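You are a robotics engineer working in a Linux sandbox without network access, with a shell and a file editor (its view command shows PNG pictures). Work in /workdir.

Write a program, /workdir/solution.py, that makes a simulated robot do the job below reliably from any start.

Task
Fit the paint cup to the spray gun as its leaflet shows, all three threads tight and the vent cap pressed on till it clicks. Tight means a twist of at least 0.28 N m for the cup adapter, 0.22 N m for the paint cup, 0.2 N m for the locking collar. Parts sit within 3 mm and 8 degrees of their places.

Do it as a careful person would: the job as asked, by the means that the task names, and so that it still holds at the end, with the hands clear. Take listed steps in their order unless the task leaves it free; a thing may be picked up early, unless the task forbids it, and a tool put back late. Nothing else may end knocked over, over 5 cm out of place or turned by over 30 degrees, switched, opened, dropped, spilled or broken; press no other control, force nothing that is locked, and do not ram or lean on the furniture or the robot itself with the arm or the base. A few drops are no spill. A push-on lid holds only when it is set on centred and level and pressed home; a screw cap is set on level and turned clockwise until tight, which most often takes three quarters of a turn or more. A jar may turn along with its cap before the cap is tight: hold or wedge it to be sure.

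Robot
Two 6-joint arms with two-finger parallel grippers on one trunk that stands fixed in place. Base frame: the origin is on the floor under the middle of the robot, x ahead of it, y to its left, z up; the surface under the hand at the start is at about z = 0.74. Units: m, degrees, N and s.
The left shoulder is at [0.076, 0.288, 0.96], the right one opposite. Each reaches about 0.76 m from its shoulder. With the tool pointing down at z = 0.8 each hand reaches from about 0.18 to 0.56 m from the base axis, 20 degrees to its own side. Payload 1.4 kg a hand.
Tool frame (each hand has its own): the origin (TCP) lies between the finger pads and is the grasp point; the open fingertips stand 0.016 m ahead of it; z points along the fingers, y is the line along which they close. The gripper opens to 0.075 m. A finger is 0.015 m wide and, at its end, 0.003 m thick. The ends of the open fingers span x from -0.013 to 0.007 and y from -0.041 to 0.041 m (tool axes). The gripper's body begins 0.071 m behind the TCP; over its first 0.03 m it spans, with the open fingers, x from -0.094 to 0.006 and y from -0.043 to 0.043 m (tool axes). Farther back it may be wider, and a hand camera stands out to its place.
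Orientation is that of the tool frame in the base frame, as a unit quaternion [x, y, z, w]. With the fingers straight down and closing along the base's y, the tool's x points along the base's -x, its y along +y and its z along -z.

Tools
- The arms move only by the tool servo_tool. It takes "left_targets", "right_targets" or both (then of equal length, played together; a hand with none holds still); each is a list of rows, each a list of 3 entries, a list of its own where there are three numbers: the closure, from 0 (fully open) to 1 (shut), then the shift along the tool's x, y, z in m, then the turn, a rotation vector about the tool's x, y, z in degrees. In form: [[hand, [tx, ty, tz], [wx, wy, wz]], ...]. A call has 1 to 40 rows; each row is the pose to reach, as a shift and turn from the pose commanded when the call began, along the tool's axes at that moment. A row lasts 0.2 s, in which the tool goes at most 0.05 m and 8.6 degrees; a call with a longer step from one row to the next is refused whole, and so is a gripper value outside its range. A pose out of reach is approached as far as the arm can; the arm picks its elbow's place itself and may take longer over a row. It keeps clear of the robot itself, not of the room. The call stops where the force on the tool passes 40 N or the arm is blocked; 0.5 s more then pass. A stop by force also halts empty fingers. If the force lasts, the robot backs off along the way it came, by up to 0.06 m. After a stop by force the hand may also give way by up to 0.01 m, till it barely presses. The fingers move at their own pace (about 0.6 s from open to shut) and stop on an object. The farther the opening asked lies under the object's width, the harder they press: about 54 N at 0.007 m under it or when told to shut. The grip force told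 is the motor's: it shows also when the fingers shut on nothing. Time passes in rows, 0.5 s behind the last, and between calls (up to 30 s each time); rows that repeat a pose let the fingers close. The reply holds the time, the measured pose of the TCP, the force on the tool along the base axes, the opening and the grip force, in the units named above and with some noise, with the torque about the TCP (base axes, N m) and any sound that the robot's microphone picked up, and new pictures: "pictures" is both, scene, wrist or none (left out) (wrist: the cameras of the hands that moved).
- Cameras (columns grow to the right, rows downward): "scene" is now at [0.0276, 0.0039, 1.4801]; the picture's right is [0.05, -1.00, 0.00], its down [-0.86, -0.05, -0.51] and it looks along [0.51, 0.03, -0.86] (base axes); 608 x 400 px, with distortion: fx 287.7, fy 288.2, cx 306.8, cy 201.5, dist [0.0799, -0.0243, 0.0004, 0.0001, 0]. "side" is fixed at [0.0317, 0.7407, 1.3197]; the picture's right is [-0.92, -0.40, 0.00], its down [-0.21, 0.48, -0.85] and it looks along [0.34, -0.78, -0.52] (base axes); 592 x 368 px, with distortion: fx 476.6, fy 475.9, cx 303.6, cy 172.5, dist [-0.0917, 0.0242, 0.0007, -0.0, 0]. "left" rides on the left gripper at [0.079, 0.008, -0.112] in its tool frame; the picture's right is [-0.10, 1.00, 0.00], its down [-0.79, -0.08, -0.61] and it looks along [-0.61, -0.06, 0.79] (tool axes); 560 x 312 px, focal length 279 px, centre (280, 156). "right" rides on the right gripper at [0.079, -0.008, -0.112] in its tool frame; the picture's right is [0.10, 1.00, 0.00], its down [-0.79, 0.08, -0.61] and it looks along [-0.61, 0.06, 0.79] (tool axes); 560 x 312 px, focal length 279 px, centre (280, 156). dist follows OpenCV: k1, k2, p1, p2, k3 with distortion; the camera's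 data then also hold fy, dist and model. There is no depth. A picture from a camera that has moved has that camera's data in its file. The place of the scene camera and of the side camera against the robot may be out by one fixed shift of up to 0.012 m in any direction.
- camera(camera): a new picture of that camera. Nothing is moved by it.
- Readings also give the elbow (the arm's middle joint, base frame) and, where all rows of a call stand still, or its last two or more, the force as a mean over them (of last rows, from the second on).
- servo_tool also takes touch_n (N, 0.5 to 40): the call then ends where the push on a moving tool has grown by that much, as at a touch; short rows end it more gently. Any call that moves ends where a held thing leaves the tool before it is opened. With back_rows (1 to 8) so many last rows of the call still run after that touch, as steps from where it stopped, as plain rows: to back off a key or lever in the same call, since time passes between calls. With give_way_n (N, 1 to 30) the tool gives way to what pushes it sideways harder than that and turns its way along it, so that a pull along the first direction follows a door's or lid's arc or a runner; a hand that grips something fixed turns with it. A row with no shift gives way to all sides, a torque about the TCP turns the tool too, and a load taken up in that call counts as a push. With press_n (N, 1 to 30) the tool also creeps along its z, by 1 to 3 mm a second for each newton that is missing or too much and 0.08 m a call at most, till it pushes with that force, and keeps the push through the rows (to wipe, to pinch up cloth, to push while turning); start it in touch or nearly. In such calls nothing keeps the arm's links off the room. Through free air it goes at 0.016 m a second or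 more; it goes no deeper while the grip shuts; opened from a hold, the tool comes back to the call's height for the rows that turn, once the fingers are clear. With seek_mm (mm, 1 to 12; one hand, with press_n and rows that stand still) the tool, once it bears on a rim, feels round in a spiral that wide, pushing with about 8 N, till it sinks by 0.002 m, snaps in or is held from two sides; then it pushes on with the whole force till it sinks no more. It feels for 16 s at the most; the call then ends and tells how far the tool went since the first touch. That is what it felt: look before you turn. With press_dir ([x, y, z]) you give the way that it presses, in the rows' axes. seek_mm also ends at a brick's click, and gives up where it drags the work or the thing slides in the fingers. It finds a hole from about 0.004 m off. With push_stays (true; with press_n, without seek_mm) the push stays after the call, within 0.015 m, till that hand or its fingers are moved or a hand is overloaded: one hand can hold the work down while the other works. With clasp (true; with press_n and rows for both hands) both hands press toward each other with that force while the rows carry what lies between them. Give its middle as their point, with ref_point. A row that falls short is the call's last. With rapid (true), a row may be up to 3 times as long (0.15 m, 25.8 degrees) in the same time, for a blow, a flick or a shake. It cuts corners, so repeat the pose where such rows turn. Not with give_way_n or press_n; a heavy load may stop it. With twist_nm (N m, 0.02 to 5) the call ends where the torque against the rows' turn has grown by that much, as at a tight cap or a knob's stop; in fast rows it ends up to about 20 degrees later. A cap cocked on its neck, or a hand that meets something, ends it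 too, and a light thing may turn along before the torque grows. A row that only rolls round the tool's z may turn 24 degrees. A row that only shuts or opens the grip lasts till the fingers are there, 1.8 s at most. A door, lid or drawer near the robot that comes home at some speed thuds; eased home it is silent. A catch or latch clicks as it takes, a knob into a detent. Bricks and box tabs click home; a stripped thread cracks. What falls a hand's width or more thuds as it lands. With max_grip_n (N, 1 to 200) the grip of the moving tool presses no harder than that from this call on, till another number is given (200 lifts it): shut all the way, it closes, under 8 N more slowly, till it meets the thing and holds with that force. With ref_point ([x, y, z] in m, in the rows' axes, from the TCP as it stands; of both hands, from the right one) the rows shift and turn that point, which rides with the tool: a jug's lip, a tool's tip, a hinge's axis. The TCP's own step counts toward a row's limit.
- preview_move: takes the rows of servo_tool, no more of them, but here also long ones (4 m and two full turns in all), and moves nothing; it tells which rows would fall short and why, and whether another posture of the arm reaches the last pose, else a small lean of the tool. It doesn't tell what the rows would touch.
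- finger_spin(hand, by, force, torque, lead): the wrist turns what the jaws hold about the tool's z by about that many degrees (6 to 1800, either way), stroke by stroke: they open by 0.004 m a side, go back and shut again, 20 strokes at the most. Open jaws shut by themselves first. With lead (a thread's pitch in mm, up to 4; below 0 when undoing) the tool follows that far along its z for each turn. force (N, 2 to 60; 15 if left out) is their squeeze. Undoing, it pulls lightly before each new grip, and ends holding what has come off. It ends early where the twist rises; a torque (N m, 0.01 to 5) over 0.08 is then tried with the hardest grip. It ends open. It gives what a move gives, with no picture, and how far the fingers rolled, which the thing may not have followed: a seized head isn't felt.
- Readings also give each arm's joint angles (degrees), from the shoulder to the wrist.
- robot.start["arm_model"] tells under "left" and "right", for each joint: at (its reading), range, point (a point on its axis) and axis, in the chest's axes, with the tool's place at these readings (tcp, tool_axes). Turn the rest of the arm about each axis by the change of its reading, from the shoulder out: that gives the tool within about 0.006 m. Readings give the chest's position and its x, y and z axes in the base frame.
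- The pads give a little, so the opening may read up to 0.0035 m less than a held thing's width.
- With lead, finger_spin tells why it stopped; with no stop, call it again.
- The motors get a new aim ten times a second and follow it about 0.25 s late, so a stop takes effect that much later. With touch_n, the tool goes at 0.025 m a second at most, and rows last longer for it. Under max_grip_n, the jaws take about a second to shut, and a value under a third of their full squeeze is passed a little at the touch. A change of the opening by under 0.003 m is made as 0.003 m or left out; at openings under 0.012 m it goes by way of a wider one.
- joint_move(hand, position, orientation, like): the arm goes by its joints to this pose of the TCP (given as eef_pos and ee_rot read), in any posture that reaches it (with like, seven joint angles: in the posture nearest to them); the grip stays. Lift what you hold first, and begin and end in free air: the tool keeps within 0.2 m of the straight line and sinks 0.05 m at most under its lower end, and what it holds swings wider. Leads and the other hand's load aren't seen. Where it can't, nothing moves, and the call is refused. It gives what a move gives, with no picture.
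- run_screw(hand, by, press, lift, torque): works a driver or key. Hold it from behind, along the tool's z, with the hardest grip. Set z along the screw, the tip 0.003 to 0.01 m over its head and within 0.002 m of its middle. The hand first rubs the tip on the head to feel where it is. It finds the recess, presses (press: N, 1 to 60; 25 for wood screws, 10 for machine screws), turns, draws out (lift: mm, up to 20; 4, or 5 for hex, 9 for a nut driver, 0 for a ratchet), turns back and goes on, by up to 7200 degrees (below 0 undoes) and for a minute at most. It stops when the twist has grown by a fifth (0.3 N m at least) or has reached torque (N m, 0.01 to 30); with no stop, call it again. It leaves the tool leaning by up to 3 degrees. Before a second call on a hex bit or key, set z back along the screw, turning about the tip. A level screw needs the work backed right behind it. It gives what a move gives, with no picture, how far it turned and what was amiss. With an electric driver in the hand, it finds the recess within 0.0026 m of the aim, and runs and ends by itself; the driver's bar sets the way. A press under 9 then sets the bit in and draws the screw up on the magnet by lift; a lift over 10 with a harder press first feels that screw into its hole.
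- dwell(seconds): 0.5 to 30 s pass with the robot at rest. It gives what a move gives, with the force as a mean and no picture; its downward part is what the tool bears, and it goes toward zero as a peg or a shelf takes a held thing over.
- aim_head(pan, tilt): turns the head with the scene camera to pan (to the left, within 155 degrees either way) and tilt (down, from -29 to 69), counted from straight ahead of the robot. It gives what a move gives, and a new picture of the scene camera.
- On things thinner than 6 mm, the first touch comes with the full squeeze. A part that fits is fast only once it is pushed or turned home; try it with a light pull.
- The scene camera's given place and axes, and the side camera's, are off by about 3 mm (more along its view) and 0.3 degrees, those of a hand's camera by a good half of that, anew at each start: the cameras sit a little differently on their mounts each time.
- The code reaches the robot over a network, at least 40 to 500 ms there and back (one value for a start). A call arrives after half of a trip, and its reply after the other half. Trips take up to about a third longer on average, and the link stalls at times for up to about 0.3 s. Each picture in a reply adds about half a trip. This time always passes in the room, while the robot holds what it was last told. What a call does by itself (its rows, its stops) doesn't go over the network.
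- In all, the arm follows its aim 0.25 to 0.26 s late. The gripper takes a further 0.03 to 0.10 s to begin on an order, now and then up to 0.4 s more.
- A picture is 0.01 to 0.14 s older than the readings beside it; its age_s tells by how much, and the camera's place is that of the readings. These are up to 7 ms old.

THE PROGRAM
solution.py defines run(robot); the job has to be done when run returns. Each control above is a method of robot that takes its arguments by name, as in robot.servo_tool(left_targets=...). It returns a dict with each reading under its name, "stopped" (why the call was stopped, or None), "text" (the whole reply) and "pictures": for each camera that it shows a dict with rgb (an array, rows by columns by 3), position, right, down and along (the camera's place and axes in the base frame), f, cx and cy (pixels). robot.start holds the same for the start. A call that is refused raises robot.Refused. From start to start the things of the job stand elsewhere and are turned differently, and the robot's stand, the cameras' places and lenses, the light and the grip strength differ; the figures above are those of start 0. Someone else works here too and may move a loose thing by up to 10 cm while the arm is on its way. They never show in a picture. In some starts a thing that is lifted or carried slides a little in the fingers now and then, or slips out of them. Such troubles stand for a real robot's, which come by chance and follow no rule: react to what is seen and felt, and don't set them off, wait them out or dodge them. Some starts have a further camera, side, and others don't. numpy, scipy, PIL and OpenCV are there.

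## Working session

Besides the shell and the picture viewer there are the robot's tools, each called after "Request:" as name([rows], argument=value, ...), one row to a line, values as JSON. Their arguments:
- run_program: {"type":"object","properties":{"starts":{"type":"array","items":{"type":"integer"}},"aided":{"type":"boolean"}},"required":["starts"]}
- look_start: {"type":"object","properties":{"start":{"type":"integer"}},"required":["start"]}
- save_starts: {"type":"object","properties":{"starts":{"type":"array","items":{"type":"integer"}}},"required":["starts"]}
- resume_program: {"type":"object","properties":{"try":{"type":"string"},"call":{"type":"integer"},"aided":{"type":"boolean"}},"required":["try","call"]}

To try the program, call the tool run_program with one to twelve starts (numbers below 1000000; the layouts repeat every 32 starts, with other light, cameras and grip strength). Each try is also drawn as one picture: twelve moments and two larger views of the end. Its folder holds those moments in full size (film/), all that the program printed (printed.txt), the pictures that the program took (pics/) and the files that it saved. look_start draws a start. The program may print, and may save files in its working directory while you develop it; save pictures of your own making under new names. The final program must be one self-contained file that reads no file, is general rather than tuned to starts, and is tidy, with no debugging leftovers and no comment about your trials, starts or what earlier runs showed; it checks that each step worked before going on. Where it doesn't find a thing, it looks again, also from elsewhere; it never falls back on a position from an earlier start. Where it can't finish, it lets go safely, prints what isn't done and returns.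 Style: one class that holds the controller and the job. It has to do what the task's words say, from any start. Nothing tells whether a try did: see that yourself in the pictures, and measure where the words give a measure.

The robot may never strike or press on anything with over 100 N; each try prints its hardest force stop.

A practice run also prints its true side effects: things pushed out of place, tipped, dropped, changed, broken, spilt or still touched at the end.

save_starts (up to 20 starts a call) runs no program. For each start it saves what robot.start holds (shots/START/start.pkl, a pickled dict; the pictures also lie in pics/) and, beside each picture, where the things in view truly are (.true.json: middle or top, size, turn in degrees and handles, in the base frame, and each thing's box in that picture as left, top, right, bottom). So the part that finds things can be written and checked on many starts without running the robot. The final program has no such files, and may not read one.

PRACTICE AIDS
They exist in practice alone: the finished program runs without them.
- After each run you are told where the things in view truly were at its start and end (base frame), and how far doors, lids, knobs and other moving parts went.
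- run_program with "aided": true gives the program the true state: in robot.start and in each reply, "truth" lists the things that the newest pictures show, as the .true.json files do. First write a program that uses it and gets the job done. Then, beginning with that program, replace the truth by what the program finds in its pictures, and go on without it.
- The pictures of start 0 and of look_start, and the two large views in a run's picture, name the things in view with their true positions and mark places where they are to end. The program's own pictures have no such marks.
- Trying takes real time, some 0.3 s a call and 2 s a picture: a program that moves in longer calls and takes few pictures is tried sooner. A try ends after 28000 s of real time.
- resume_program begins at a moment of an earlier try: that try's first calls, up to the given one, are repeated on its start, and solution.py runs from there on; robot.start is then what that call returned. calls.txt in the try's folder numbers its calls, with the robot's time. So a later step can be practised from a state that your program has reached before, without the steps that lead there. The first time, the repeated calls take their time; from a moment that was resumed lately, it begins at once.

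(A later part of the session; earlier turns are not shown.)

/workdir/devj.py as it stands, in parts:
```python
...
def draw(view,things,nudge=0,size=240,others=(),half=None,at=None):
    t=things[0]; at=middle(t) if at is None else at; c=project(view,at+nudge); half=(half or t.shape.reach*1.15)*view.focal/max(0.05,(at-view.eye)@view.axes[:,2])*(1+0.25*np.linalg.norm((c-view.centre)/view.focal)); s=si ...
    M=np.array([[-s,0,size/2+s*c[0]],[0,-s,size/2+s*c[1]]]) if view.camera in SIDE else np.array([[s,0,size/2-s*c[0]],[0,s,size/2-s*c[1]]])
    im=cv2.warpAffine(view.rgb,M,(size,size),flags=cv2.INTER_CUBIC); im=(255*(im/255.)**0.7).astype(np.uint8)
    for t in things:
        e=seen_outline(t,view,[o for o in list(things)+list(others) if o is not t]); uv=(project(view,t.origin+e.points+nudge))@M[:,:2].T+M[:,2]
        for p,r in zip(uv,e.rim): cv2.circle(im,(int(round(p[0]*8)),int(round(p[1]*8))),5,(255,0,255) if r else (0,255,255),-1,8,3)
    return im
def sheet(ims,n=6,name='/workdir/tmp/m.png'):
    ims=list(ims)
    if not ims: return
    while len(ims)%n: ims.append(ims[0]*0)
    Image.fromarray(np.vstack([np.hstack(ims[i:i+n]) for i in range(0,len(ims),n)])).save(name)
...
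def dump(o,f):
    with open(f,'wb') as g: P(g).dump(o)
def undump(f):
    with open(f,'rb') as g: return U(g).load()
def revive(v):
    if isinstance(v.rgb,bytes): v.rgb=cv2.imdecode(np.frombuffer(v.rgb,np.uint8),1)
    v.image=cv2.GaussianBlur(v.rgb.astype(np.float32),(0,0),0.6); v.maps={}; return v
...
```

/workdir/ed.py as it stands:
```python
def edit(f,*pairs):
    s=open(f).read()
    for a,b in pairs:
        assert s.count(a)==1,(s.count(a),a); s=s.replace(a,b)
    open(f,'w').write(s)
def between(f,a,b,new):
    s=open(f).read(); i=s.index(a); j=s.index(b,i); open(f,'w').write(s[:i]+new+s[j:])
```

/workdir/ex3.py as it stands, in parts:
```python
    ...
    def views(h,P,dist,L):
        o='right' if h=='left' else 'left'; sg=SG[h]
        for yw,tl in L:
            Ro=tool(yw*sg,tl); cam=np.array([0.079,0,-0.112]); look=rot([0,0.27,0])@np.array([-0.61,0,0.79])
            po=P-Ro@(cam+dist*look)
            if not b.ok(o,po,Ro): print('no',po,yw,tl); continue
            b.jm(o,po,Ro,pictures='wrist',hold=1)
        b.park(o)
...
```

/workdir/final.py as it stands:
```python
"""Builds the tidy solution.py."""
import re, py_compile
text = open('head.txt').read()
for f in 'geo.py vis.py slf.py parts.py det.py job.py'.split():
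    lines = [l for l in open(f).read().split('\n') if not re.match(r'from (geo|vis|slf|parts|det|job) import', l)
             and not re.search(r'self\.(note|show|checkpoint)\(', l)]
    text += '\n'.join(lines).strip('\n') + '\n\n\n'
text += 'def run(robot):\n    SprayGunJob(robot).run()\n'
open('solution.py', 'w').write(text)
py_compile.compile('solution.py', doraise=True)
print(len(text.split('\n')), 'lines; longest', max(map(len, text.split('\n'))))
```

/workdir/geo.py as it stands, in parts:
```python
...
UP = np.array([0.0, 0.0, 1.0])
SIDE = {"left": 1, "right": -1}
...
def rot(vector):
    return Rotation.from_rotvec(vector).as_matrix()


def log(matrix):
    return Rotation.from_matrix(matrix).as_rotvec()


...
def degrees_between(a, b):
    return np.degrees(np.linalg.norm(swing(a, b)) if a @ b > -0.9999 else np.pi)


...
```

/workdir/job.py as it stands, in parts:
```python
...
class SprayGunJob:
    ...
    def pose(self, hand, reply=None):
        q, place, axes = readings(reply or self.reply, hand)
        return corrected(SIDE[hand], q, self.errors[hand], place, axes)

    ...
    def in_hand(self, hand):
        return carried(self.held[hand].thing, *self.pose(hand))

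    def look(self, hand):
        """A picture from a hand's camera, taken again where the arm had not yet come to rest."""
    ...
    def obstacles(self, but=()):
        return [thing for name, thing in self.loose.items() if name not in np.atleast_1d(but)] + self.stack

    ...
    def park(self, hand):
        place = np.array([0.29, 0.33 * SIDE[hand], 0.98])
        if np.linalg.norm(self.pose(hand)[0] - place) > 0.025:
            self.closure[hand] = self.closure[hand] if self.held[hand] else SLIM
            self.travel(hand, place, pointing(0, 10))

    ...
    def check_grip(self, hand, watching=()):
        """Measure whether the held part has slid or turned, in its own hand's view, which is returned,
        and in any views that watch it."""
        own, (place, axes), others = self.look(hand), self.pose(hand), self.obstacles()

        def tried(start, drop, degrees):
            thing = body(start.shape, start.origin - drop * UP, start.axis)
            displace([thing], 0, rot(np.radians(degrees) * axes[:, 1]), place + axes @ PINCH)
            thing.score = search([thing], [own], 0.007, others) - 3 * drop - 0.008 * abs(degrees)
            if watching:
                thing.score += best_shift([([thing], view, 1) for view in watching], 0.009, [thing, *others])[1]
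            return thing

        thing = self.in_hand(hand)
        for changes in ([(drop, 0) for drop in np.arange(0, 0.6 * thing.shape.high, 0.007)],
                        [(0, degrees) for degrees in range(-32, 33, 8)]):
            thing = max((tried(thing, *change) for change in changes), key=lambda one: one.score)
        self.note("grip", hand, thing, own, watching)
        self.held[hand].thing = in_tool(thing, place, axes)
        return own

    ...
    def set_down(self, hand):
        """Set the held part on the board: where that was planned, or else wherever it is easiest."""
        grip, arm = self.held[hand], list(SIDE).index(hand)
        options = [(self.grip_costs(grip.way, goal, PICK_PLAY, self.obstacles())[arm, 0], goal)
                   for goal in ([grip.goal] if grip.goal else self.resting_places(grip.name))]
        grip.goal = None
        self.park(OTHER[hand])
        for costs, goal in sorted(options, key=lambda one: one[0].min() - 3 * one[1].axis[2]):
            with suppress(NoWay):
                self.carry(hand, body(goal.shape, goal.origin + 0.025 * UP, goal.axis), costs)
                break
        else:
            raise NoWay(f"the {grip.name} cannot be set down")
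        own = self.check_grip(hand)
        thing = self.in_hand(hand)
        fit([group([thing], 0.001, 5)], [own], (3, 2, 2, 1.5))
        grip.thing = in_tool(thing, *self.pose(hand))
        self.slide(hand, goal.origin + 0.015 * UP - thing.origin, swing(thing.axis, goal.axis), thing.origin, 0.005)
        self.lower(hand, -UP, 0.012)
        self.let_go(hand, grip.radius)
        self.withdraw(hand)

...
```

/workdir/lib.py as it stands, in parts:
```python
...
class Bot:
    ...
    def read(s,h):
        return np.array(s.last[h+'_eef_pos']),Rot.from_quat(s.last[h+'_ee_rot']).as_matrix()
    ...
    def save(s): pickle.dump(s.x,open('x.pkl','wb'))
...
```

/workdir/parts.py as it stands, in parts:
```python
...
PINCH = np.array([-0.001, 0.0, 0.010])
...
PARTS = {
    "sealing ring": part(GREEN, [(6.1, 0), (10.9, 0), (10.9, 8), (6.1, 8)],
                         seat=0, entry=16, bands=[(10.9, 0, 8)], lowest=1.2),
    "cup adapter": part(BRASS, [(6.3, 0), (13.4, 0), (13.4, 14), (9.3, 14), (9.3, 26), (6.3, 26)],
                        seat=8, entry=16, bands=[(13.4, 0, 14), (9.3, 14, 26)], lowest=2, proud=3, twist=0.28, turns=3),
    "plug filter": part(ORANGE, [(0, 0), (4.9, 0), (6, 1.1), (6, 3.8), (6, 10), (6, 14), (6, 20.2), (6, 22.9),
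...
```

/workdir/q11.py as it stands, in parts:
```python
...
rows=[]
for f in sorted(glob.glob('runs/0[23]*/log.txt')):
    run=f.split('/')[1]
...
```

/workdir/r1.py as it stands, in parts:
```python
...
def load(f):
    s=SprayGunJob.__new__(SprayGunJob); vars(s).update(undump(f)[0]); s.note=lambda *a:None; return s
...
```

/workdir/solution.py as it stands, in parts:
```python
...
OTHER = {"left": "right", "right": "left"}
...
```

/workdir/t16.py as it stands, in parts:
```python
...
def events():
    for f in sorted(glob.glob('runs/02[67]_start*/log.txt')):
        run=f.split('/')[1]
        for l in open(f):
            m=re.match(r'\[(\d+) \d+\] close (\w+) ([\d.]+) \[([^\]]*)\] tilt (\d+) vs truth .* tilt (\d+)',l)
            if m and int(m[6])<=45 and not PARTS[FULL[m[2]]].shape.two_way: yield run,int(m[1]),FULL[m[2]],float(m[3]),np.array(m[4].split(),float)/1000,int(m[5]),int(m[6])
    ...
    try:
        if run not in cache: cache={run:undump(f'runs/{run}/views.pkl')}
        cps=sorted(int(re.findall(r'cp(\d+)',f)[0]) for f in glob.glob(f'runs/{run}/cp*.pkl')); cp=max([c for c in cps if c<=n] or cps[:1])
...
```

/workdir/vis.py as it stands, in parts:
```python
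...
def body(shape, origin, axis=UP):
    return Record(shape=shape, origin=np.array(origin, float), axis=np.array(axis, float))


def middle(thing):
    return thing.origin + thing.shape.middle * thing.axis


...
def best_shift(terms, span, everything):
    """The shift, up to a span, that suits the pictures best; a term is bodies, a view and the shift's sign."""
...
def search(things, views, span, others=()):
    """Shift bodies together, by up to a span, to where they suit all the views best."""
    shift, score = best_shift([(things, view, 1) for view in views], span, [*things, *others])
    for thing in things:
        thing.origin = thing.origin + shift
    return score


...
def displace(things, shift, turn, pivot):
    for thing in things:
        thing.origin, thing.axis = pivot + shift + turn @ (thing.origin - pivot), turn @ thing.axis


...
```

```bash
cd /workdir && cat > q12.py <<'EOF'
from devj import *
import sys
run=sys.argv[1]; V=undump(f'runs/{run}/views.pkl')
for n in map(int,sys.argv[2:]):
    i=[k for k,v in enumerate(V) if v.n==n][0]
    own=revive(V[i]); hand=own.camera; watching=[revive(v) for v in V[i-2:i] if v.camera!=hand]
    t0=own.held[hand]; others=[*own.loose.values(),*own.stack]
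    place,axes,_=own.hands[list(SIDE).index(hand)]
    for view in watching:
        view.eye = view.eye - best_shift([(own.stack, view, 1)], 0.008, [t0, *own.stack])[0]
    print(n,hand,len(watching),own.T[own.name]['tilt'])
    ims=[];best=(-9,None)
    for drop in (0,0.007):
      row=[]
      for deg in range(-64,65,8):
        t=body(t0.shape,t0.origin-drop*UP,t0.axis); displace([t],0,rot(np.radians(deg)*axes[:,1]),place+axes@PINCH)
        a=search([t],[own],0.007,others); b=best_shift([([t],v,1) for v in watching],0.009,[t,*others])[1]
        row.append(f'{deg}:{a*100:.0f}+{b*100:.0f}')
        if a+b>best[0]: best=(a+b,t)
      print(' '.join(row))
    for v in [own,*watching]: ims+= [draw(v,[t0],size=260,half=0.05),draw(v,[best[1]],size=260,half=0.05,at=middle(t0))]
    sheet(ims,6,f'/workdir/tmp/p{n}.png')
EOF
OMP_NUM_THREADS=1 python q12.py 032_start522 508 528 549 563 && python -c "
from PIL import Image;import numpy as np
Image.fromarray(np.vstack([np.array(Image.open(f'/workdir/tmp/p{n}.png')) for n in (508,528,549)])).save('/workdir/tmp/m.png')"
```

```text
508 left 2 1
-64:14+12 -56:16+11 -48:17+10 -40:16+11 -32:16+11 -24:17+12 -16:20+11 -8:29+13 0:45+26 8:24+24 16:21+19 24:17+16 32:17+13 40:13+14 48:12+14 56:11+12 64:12+15
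-64:14+9 -56:15+9 -48:15+9 -40:15+10 -32:16+10 -24:17+11 -16:22+8 -8:29+9 0:38+24 8:26+22 16:23+17 24:20+14 32:18+12 40:16+13 48:12+15 56:11+15 64:11+13
528 left 2 9
-64:11+8 -56:11+8 -48:13+7 -40:13+9 -32:14+11 -24:15+9 -16:17+11 -8:23+14 0:31+21 8:41+29 16:28+24 24:21+19 32:18+15 40:15+9 48:14+14 56:13+11 64:14+15
-64:11+8 -56:11+7 -48:13+5 -40:14+6 -32:12+8 -24:16+8 -16:19+9 -8:23+10 0:26+15 8:32+25 16:29+21 24:22+21 32:18+17 40:15+15 48:13+17 56:12+16 64:13+13
549 left 2 37
-64:14+7 -56:13+7 -48:14+8 -40:15+8 -32:14+8 -24:16+6 -16:17+8 -8:19+8 0:21+9 8:24+11 16:29+15 24:29+15 32:31+19 40:24+22 48:21+14 56:23+13 64:21+12
-64:12+7 -56:12+6 -48:14+9 -40:14+8 -32:16+10 -24:16+7 -16:19+6 -8:21+4 0:22+6 8:23+10 16:24+14 24:23+15 32:19+17 40:20+14 48:19+14 56:21+13 64:19+13
563 left 2 40
-64:15+5 -56:18+6 -48:17+10 -40:18+11 -32:19+10 -24:19+8 -16:21+5 -8:22+3 0:22+5 8:20+7 16:22+9 24:23+12 32:24+13 40:20+20 48:16+17 56:20+15 64:18+10
-64:14+5 -56:17+8 -48:18+10 -40:19+10 -32:19+10 -24:20+8 -16:23+6 -8:23+4 0:21+10 8:19+10 16:18+9 24:21+12 32:19+13 40:16+18 48:16+10 56:18+17 64:18+13
```

View /workdir/tmp/m.png

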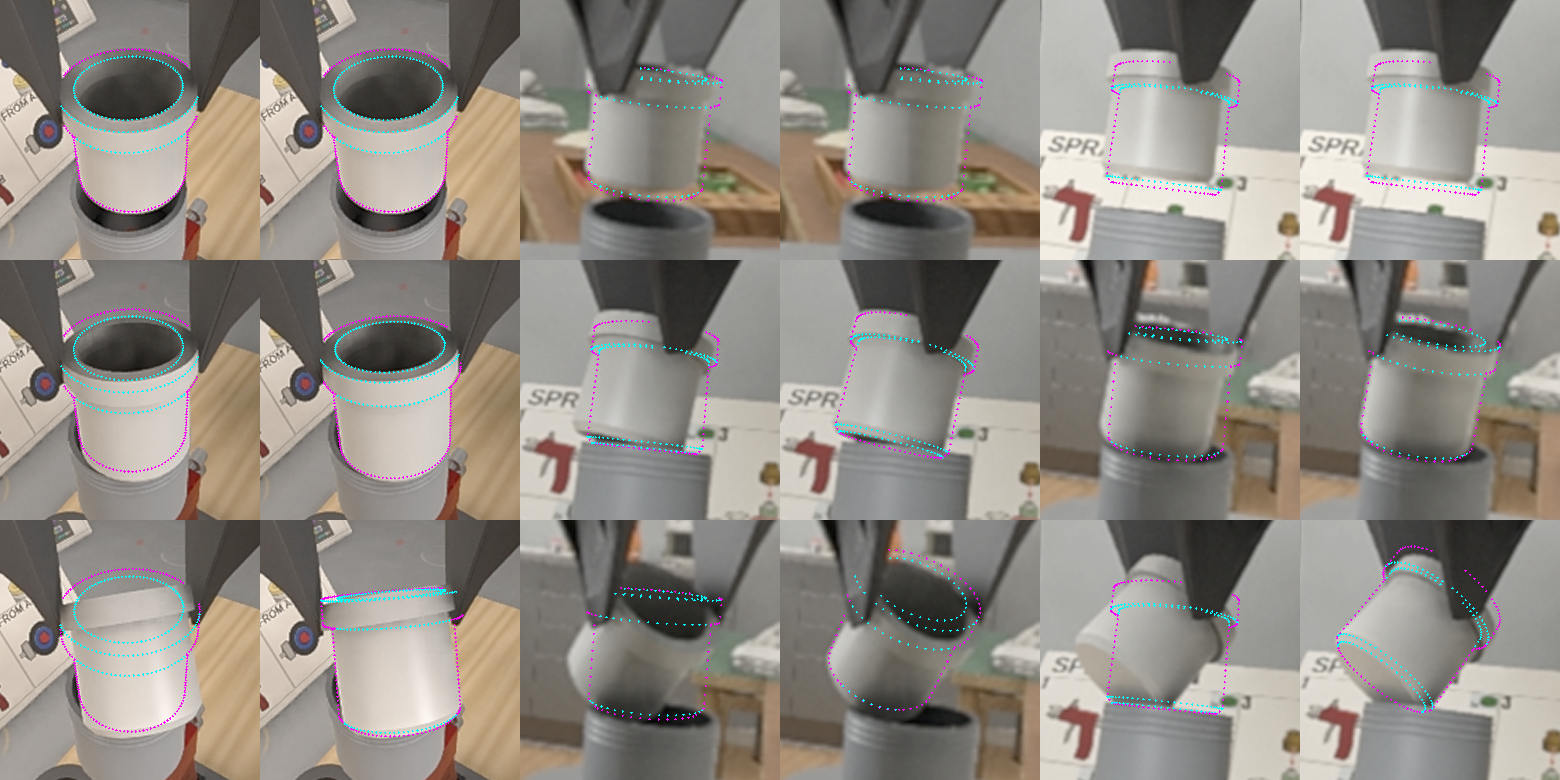

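```bash
cd /workdir && cat > q13.py <<'EOF'
from devj import *
import sys,glob,re,pickle
out=[]
runs=sorted(glob.glob('runs/03[23]_start*')+glob.glob('runs/02[67]_start*'))[::-1][int(sys.argv[1])::2]
for d in runs:
    try: V=undump(d+'/views.pkl')
    except Exception as e: continue
    L=open(d+'/log.txt').read()
    ev=[(int(m[1]),m[2],float(m[3]),int(m[4]),float(m[5]),m[0]) for m in re.finditer(r'\[(\d+) \d+\] (grip|line \w+) own ([\d.-]+) (\d+) ([\d.]+).*',L)]
    for n,kind,sc,dg,mv,line in ev:
        i=[k for k,v in enumerate(V) if v.n==n]
        if not i: continue
        i=i[0]; own=V[i]; hand=own.camera
        if not own.held[hand]: continue
        own=revive(own); watching=[revive(v) for v in V[i-2:i] if v.camera!=hand and v.held[hand]] if kind!='grip' else []
        t0=own.held[hand]; others=[*own.loose.values(),*own.stack]
        name=[k for k,p in PARTS.items() if p.shape is t0.shape][0]
        place,axes,_=own.hands[list(SIDE).index(hand)]
        for view in watching:
            view.eye = view.eye - best_shift([(own.stack, view, 1)], 0.008, [t0, *own.stack])[0]
        def tried(drop,deg):
            t=body(t0.shape,t0.origin-drop*UP,t0.axis); displace([t],0,rot(np.radians(deg)*axes[:,1]),place+axes@PINCH)
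            a=search([t],[own],0.007,others); b=best_shift([([t],v,1) for v in watching],0.009,[t,*others])[1] if watching else 0
            return (drop,deg,a,b,degrees_between(t.axis,UP))
        rows=[tried(drop,0) for drop in np.arange(0,0.6*t0.shape.high,0.007)]
        bd=max(rows,key=lambda r:r[2]+r[3]-3*r[0])[0]
        rows+=[tried(drop,deg) for drop in {0,bd} for deg in range(-48,49,8) if deg]
        out.append((d[5:],n,kind,name,sc,dg,own.T.get(name,{}).get('tilt'),len(watching),rows))
        for v in [own,*watching]: v.maps={}
    pickle.dump(out,open(f'tmp/q13_{sys.argv[1]}.pkl','wb')); print(d,len(out),flush=True)
EOF
(OMP_NUM_THREADS=1 timeout 520 python q13.py 0 > tmp/q13_0.txt 2>&1 & OMP_NUM_THREADS=1 timeout 520 python q13.py 1 > tmp/q13_1.txt 2>&1; wait); tail -3 tmp/q13_?.txt
```

```text
tail: option used in invalid context -- 3
```

```bash
cd /workdir && tail -n 3 tmp/q13_0.txt; tail -n 3 tmp/q13_1.txt; cat > q14.py <<'EOF'
import pickle,numpy as np,collections
E=sum((pickle.load(open(f'tmp/q13_{i}.pkl','rb')) for i in (0,1)),[])
print(len(E))
for run,n,kind,name,sc,dg,tilt,nw,rows in E:
    base=max((r for r in rows if r[1]==0),key=lambda r:r[2]+r[3]-3*r[0]); b=base[2]+base[3]-3*base[0]
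    alt=max((r for r in rows if r[1]),key=lambda r:r[2]+r[3]-3*r[0]-0.002*abs(r[1])); a=alt[2]+alt[3]-3*alt[0]
    if a-b>0.03 or dg or (tilt is not None and abs(base[4]-tilt)>8 and abs(180-base[4]-tilt)>8):
        print(run,n,kind,name,nw,'logged',dg,'| base %.2f drop %.0f tilt %.0f | alt %.2f drop %.0f deg %d tilt %.0f | gain %.2f | truth'%(b,base[0]*1000,base[4],a,alt[0]*1000,alt[1],alt[4],a-b),tilt)
EOF
python q14.py
```

```text
runs/026_start276 675
runs/026_start273 684
runs/026_start270 697
runs/026_start275 712
runs/026_start272 750
runs/026_start268 781
1478
033_start548 102 line ring sealing ring 2 logged 0 | base 0.70 drop 0 tilt 1 | alt 0.76 drop 0 deg 8 tilt 7 | gain 0.06 | truth 0
032_start572 81 grip sealing ring 0 logged 0 | base 0.50 drop 0 tilt 36 | alt 0.56 drop 0 deg -8 tilt 44 | gain 0.06 | truth 37
032_start572 84 grip sealing ring 0 logged 0 | base 0.61 drop 0 tilt 0 | alt 0.66 drop 0 deg -8 tilt 8 | gain 0.05 | truth 3
032_start536 402 line filter plug filter 2 logged 8 | base 0.44 drop 0 tilt 1 | alt 0.49 drop 0 deg 8 tilt 9 | gain 0.05 | truth 2
032_start536 560 grip cup liner 0 logged 0 | base 0.47 drop 7 tilt 0 | alt 0.51 drop 0 deg -8 tilt 8 | gain 0.04 | truth 1
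032_start533 170 grip cup adapter 0 logged 0 | base 0.41 drop 0 tilt 2 | alt 0.45 drop 0 deg 8 tilt 9 | gain 0.04 | truth 1
032_start533 1147 grip vent cap 0 logged 0 | base 0.42 drop 0 tilt 1 | alt 0.47 drop 0 deg -16 tilt 16 | gain 0.04 | truth 2
032_start522 285 grip plug filter 0 logged 0 | base 0.48 drop 0 tilt 1 | alt 0.57 drop 0 deg -32 tilt 31 | gain 0.09 | truth 1
032_start522 288 grip plug filter 0 logged 0 | base 0.42 drop 0 tilt 0 | alt 0.53 drop 0 deg -32 tilt 32 | gain 0.11 | truth 1
032_start522 296 line filter plug filter 2 logged 0 | base 0.64 drop 0 tilt 0 | alt 0.70 drop 0 deg -32 tilt 32 | gain 0.06 | truth 1
032_start522 528 line liner cup liner 2 logged 0 | base 0.52 drop 0 tilt 1 | alt 0.71 drop 0 deg 8 tilt 9 | gain 0.19 | truth 9
032_start522 549 line liner cup liner 2 logged 0 | base 0.30 drop 0 tilt 0 | alt 0.50 drop 0 deg 32 tilt 32 | gain 0.20 | truth 37
032_start522 563 line liner cup liner 2 logged 8 | base 0.29 drop 21 tilt 2 | alt 0.34 drop 21 deg 8 tilt 6 | gain 0.05 | truth 40
032_start522 572 line liner cup liner 2 logged 0 | base 0.29 drop 0 tilt 1 | alt 0.37 drop 0 deg -16 tilt 17 | gain 0.08 | truth 50
032_start522 590 line liner cup liner 2 logged 0 | base 0.40 drop 0 tilt 3 | alt 0.40 drop 0 deg 8 tilt 5 | gain -0.01 | truth 49
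032_start522 608 line liner cup liner 2 logged 0 | base 0.42 drop 7 tilt 1 | alt 0.42 drop 0 deg -8 tilt 8 | gain 0.00 | truth 53
032_start517 419 grip plug filter 0 logged 0 | base 0.49 drop 0 tilt 1 | alt 0.52 drop 0 deg -48 tilt 47 | gain 0.03 | truth 1
032_start513 306 grip plug filter 0 logged 0 | base 0.47 drop 0 tilt 1 | alt 0.55 drop 0 deg -32 tilt 31 | gain 0.07 | truth 0
032_start513 309 grip plug filter 0 logged 0 | base 0.39 drop 0 tilt 1 | alt 0.53 drop 0 deg -32 tilt 32 | gain 0.13 | truth 1
032_start513 317 line filter plug filter 2 logged 0 | base 0.61 drop 0 tilt 0 | alt 0.69 drop 0 deg -32 tilt 32 | gain 0.07 | truth 1
032_start513 332 line filter plug filter 2 logged 0 | base 0.48 drop 0 tilt 0 | alt 0.62 drop 0 deg -32 tilt 32 | gain 0.14 | truth 2
032_start513 869 grip vent cap 0 logged 0 | base 0.49 drop 0 tilt 1 | alt 0.55 drop 0 deg 8 tilt 8 | gain 0.06 | truth 1
032_start513 872 grip vent cap 0 logged 0 | base 0.51 drop 0 tilt 0 | alt 0.58 drop 0 deg 8 tilt 8 | gain 0.07 | truth 1
027_start309 1221 grip vent cap 0 logged 0 | base 0.34 drop 0 tilt 1 | alt 0.40 drop 0 deg -8 tilt 7 | gain 0.06 | truth 1
027_start293 496 grip plug filter 0 logged 0 | base 0.45 drop 0 tilt 0 | alt 0.49 drop 0 deg -48 tilt 48 | gain 0.04 | truth 1
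027_start270 163 grip cup adapter 0 logged 0 | base 0.32 drop 0 tilt 22 | alt 0.38 drop 0 deg -8 tilt 16 | gain 0.06 | truth 23
027_start270 472 grip plug filter 0 logged 0 | base 0.37 drop 7 tilt 0 | alt 0.41 drop 7 deg -24 tilt 24 | gain 0.04 | truth 3
027_start270 696 line liner cup liner 2 logged 8 | base 0.48 drop 0 tilt 3 | alt 0.56 drop 0 deg 8 tilt 5 | gain 0.08 | truth 1
026_start286 378 grip plug filter 0 logged 0 | base 0.44 drop 0 tilt 0 | alt 0.48 drop 0 deg -48 tilt 48 | gain 0.04 | truth 0
026_start286 925 grip vent cap 0 logged 0 | base 0.46 drop 0 tilt 2 | alt 0.50 drop 0 deg 8 tilt 10 | gain 0.04 | truth 0
026_start286 928 grip vent cap 0 logged 0 | base 0.43 drop 0 tilt 1 | alt 0.47 drop 0 deg 8 tilt 8 | gain 0.04 | truth 1
026_start283 461 grip plug filter 0 logged 0 | base 0.44 drop 0 tilt 0 | alt 0.53 drop 0 deg -32 tilt 32 | gain 0.08 | truth 1
026_start283 485 line filter plug filter 2 logged 0 | base 0.50 drop 0 tilt 0 | alt 0.59 drop 0 deg -32 tilt 32 | gain 0.10 | truth 1
026_start283 547 grip paint cup 0 logged 8 | base 0.32 drop 0 tilt 1 | alt 0.40 drop 0 deg -8 tilt 7 | gain 0.07 | truth 3
026_start280 323 line filter plug filter 2 logged 8 | base 0.45 drop 14 tilt 1 | alt 0.36 drop 0 deg 8 tilt 8 | gain -0.09 | truth 0
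026_start280 493 grip cup liner 0 logged 0 | base 0.45 drop 0 tilt 1 | alt 0.49 drop 0 deg -8 tilt 9 | gain 0.04 | truth 1
026_start270 442 line filter plug filter 2 logged 0 | base 0.49 drop 0 tilt 0 | alt 0.53 drop 0 deg -8 tilt 8 | gain 0.04 | truth 1
033_start550 450 grip plug filter 0 logged 0 | base 0.43 drop 0 tilt 2 | alt 0.51 drop 0 deg -48 tilt 47 | gain 0.08 | truth 1
033_start550 476 line filter plug filter 2 logged 0 | base 0.49 drop 0 tilt 1 | alt 0.65 drop 0 deg -48 tilt 47 | gain 0.16 | truth 1
032_start540 80 grip sealing ring 0 logged 0 | base 0.53 drop 0 tilt 38 | alt 0.57 drop 0 deg -8 tilt 46 | gain 0.04 | truth 32
032_start534 306 grip plug filter 0 logged 0 | base 0.43 drop 0 tilt 1 | alt 0.49 drop 0 deg -32 tilt 32 | gain 0.06 | truth 0
032_start534 309 grip plug filter 0 logged 0 | base 0.45 drop 0 tilt 0 | alt 0.58 drop 0 deg -32 tilt 32 | gain 0.13 | truth 1
032_start534 317 line filter plug filter 2 logged 0 | base 0.65 drop 0 tilt 0 | alt 0.71 drop 0 deg -32 tilt 32 | gain 0.06 | truth 1
032_start534 334 line filter plug filter 2 logged 0 | base 0.59 drop 0 tilt 0 | alt 0.67 drop 0 deg -32 tilt 32 | gain 0.08 | truth 1
032_start531 74 grip sealing ring 0 logged 8 | base 0.34 drop 0 tilt 1 | alt 0.40 drop 0 deg 8 tilt 9 | gain 0.07 | truth 3
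032_start531 101 line ring sealing ring 2 logged 8 | base 0.69 drop 0 tilt 0 | alt 0.79 drop 0 deg -8 tilt 8 | gain 0.10 | truth 2
032_start531 449 line filter plug filter 2 logged 0 | base 0.42 drop 0 tilt 2 | alt 0.54 drop 0 deg 8 tilt 6 | gain 0.12 | truth 2
032_start531 830 line collar locking collar 2 logged 8 | base 0.81 drop 0 tilt 2 | alt 1.12 drop 0 deg 8 tilt 6 | gain 0.31 | truth 4
032_start521 325 grip plug filter 0 logged 0 | base 0.42 drop 0 tilt 90 | alt 0.46 drop 0 deg -8 tilt 98 | gain 0.04 | truth 87
032_start521 328 grip plug filter 0 logged 16 | base 0.44 drop 0 tilt 90 | alt 0.58 drop 0 deg 16 tilt 74 | gain 0.14 | truth 87
032_start521 353 grip plug filter 0 logged 0 | base 0.45 drop 0 tilt 88 | alt 0.49 drop 0 deg 8 tilt 80 | gain 0.04 | truth 90
032_start515 82 grip sealing ring 0 logged 0 | base 0.62 drop 0 tilt 1 | alt 0.67 drop 0 deg 8 tilt 8 | gain 0.04 | truth 4
032_start515 358 line filter plug filter 2 logged 0 | base 0.52 drop 0 tilt 0 | alt 0.59 drop 0 deg -8 tilt 8 | gain 0.07 | truth 0
032_start512 915 line collar locking collar 2 logged 8 | base 0.81 drop 0 tilt 2 | alt 0.94 drop 0 deg 8 tilt 10 | gain 0.13 | truth 7
032_start512 937 line collar locking collar 2 logged 0 | base 0.97 drop 0 tilt 1 | alt 1.02 drop 0 deg 8 tilt 7 | gain 0.05 | truth 3
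027_start311 414 line filter plug filter 2 logged 0 | base 0.41 drop 0 tilt 1 | alt 0.45 drop 0 deg 8 tilt 8 | gain 0.04 | truth 1
027_start311 967 grip vent cap 0 logged 0 | base 0.41 drop 7 tilt 94 | alt 0.54 drop 0 deg -16 tilt 78 | gain 0.13 | truth 90
027_start311 970 grip vent cap 0 logged 8 | base 0.37 drop 0 tilt 2 | alt 0.49 drop 0 deg -16 tilt 14 | gain 0.12 | truth 176
027_start311 1050 line cap vent cap 2 logged 0 | base 0.73 drop 0 tilt 1 | alt 0.77 drop 0 deg -8 tilt 8 | gain 0.04 | truth 179
027_start311 1240 line cap vent cap 2 logged 0 | base 0.68 drop 0 tilt 1 | alt 0.72 drop 0 deg -8 tilt 7 | gain 0.04 | truth 180
027_start311 1260 grip vent cap 0 logged 0 | base 0.49 drop 0 tilt 90 | alt 0.54 drop 0 deg -8 tilt 82 | gain 0.05 | truth 90
027_start311 1301 grip vent cap 0 logged 0 | base 0.54 drop 0 tilt 89 | alt 0.58 drop 0 deg 8 tilt 97 | gain 0.04 | truth 89
027_start297 396 grip plug filter 0 logged 0 | base 0.62 drop 14 tilt 1 | alt 0.69 drop 0 deg 8 tilt 7 | gain 0.06 | truth 173
027_start297 430 grip plug filter 0 logged 0 | base 0.39 drop 0 tilt 0 | alt 0.47 drop 0 deg -48 tilt 48 | gain 0.08 | truth 180
027_start292 104 line ring sealing ring 2 logged 0 | base 0.69 drop 0 tilt 1 | alt 0.77 drop 0 deg 8 tilt 7 | gain 0.08 | truth 1
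027_start268 636 grip cup liner 0 logged 0 | base 0.13 drop 0 tilt 2 | alt 0.18 drop 0 deg -8 tilt 8 | gain 0.04 | truth 0
026_start284 453 grip paint cup 0 logged 8 | base 0.54 drop 0 tilt 90 | alt 0.41 drop 0 deg -8 tilt 82 | gain -0.13 | truth 90
026_start284 464 line cup paint cup 2 logged 0 | base 0.54 drop 0 tilt 1 | alt 0.60 drop 0 deg 8 tilt 8 | gain 0.06 | truth 8
026_start281 74 grip locking collar 0 logged 0 | base 0.00 drop 0 tilt 1 | alt 0.18 drop 0 deg -48 tilt 47 | gain 0.18 | truth 0
026_start278 478 grip plug filter 0 logged 0 | base 0.43 drop 0 tilt 1 | alt 0.47 drop 0 deg -32 tilt 32 | gain 0.04 | truth 0
026_start275 439 line filter plug filter 2 logged 8 | base 0.45 drop 14 tilt 1 | alt 0.38 drop 0 deg 8 tilt 7 | gain -0.07 | truth 0
026_start272 403 grip plug filter 0 logged 0 | base 0.43 drop 0 tilt 0 | alt 0.51 drop 0 deg -32 tilt 32 | gain 0.08 | truth 1
026_start272 426 line filter plug filter 2 logged 0 | base 0.51 drop 0 tilt 0 | alt 0.65 drop 0 deg -32 tilt 32 | gain 0.13 | truth 2
026_start268 665 grip cup liner 0 logged 0 | base 0.20 drop 0 tilt 0 | alt 0.24 drop 0 deg -8 tilt 8 | gain 0.03 | truth 1
026_start268 791 grip paint strainer 0 logged 0 | base 0.28 drop 0 tilt 12 | alt 0.36 drop 0 deg -16 tilt 4 | gain 0.08 | truth 0
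026_start268 794 grip paint strainer 0 logged 16 | base 0.25 drop 0 tilt 0 | alt 0.36 drop 0 deg -16 tilt 16 | gain 0.11 | truth 13
```

```bash
cd /workdir && cp job.py old/job_033.py && python - <<'EOF'
from ed import *
edit('job.py',
('''        own, (place, axes), others = self.look(hand), self.pose(hand), self.obstacles()

        def tried(start, drop, degrees):
''','''        own, (place, axes), start, others = self.look(hand), self.pose(hand), self.in_hand(hand), self.obstacles()

        def tried(drop, degrees):
'''),
('''        thing = self.in_hand(hand)
        for changes in ([(drop, 0) for drop in np.arange(0, 0.6 * thing.shape.high, 0.007)],
                        [(0, degrees) for degrees in range(-32, 33, 8)]):
            thing = max((tried(thing, *change) for change in changes), key=lambda one: one.score)
''','''        slid = max(np.arange(0, 0.6 * start.shape.high, 0.007), key=lambda drop: tried(drop, 0).score)
        thing = max((tried(drop, degrees) for drop in {0.0, slid} for degrees in range(-32, 33, 8)),
                    key=lambda one: one.score)
        search([thing], [own], 0.007, others)
'''),
('''        grip.goal = None
        self.park(OTHER[hand])
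''','''        grip.goal = None
        with suppress(NoWay):
            self.park(OTHER[hand])
'''))
EOF
python final.py && python unused.py solution.py; wc -l solution.py; awk 'length>120' solution.py | head; cp solution.py old/final_034.py; cp job.py old/job_034.py; sed -n 1,60p solution.py; tail -8 solution.py
```

```text
2025 lines; longest 120
global unused run
long lines []
2024 solution.py
"""Fits the paint cup to the spray gun: ring, adapter, filter, cup, liner, strainer, lid, collar and vent cap.

The hand cameras first survey the table, which also tells what the arms' readings are out by. Each part is then
found by its outline, picked up, lined up with its mate while the other hand's camera watches, and let in. Threads
are run down and tightened against the measured twist, the vent cap is pressed till it clicks, and every part is
looked at on the gun before the next one is fetched.
"""
import re
from contextlib import suppress
from types import SimpleNamespace as Record

import cv2
import numpy as np
from scipy.spatial.transform import Rotation

UP = np.array([0.0, 0.0, 1.0])
SIDE = {"left": 1, "right": -1}
OTHER = {"left": "right", "right": "left"}
OPEN = 0.075
JOINTS = [0, 1, 3, 4, 5, 6]
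JOINT_LOW = np.radians([-148, -88, 2, -88, 2, -118])
JOINT_HIGH = np.radians([173, 118, 175, 88, 178, 118])
SHOULDER_OUT, UPPER_ARM, FOREARM, WRIST, MOTOR_OUT = 0.02, 0.264, np.array([0.245, 0.0, 0.06]), 0.074, 0.065
TCP_FROM_WRIST = np.array([0.044, 0.0, 0.1663])
LEVEL_TOOL = np.array([[0.0, 0.0, 1.0], [0.0, 1.0, 0.0], [-1.0, 0.0, 0.0]])


# ---------------------------------------------------------------- geometry

def unit(v):
    return v / (np.linalg.norm(v, axis=-1, keepdims=True) + 1e-12)


def across(axis):
    """Two unit vectors at right angles to the axis and to each other."""
    u = unit(np.cross([0.0, 1.0, 0.0] if abs(axis[1]) < 0.9 else [1.0, 0.0, 0.0], axis))
    return u, np.cross(axis, u)


def rot(vector):
    return Rotation.from_rotvec(vector).as_matrix()


def log(matrix):
    return Rotation.from_matrix(matrix).as_rotvec()


def swing(a, b):
    """The rotation vector that takes direction a to direction b the shortest way."""
    normal = np.cross(a, b)
    return unit(normal) * np.arctan2(np.linalg.norm(normal), a @ b)


def degrees_between(a, b):
    return np.degrees(np.linalg.norm(swing(a, b)) if a @ b > -0.9999 else np.pi)


def about(index, angle):
    """Rotation matrices about one of the base axes, for any array of angles."""
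    cos, sin = np.cos(angle), np.sin(angle)
            print(f"Not done: {', '.join(to_do)}.")
        for hand in SIDE:
            with suppress(Setback):
                self.park(hand)


def run(robot):
    SprayGunJob(robot).run()
```

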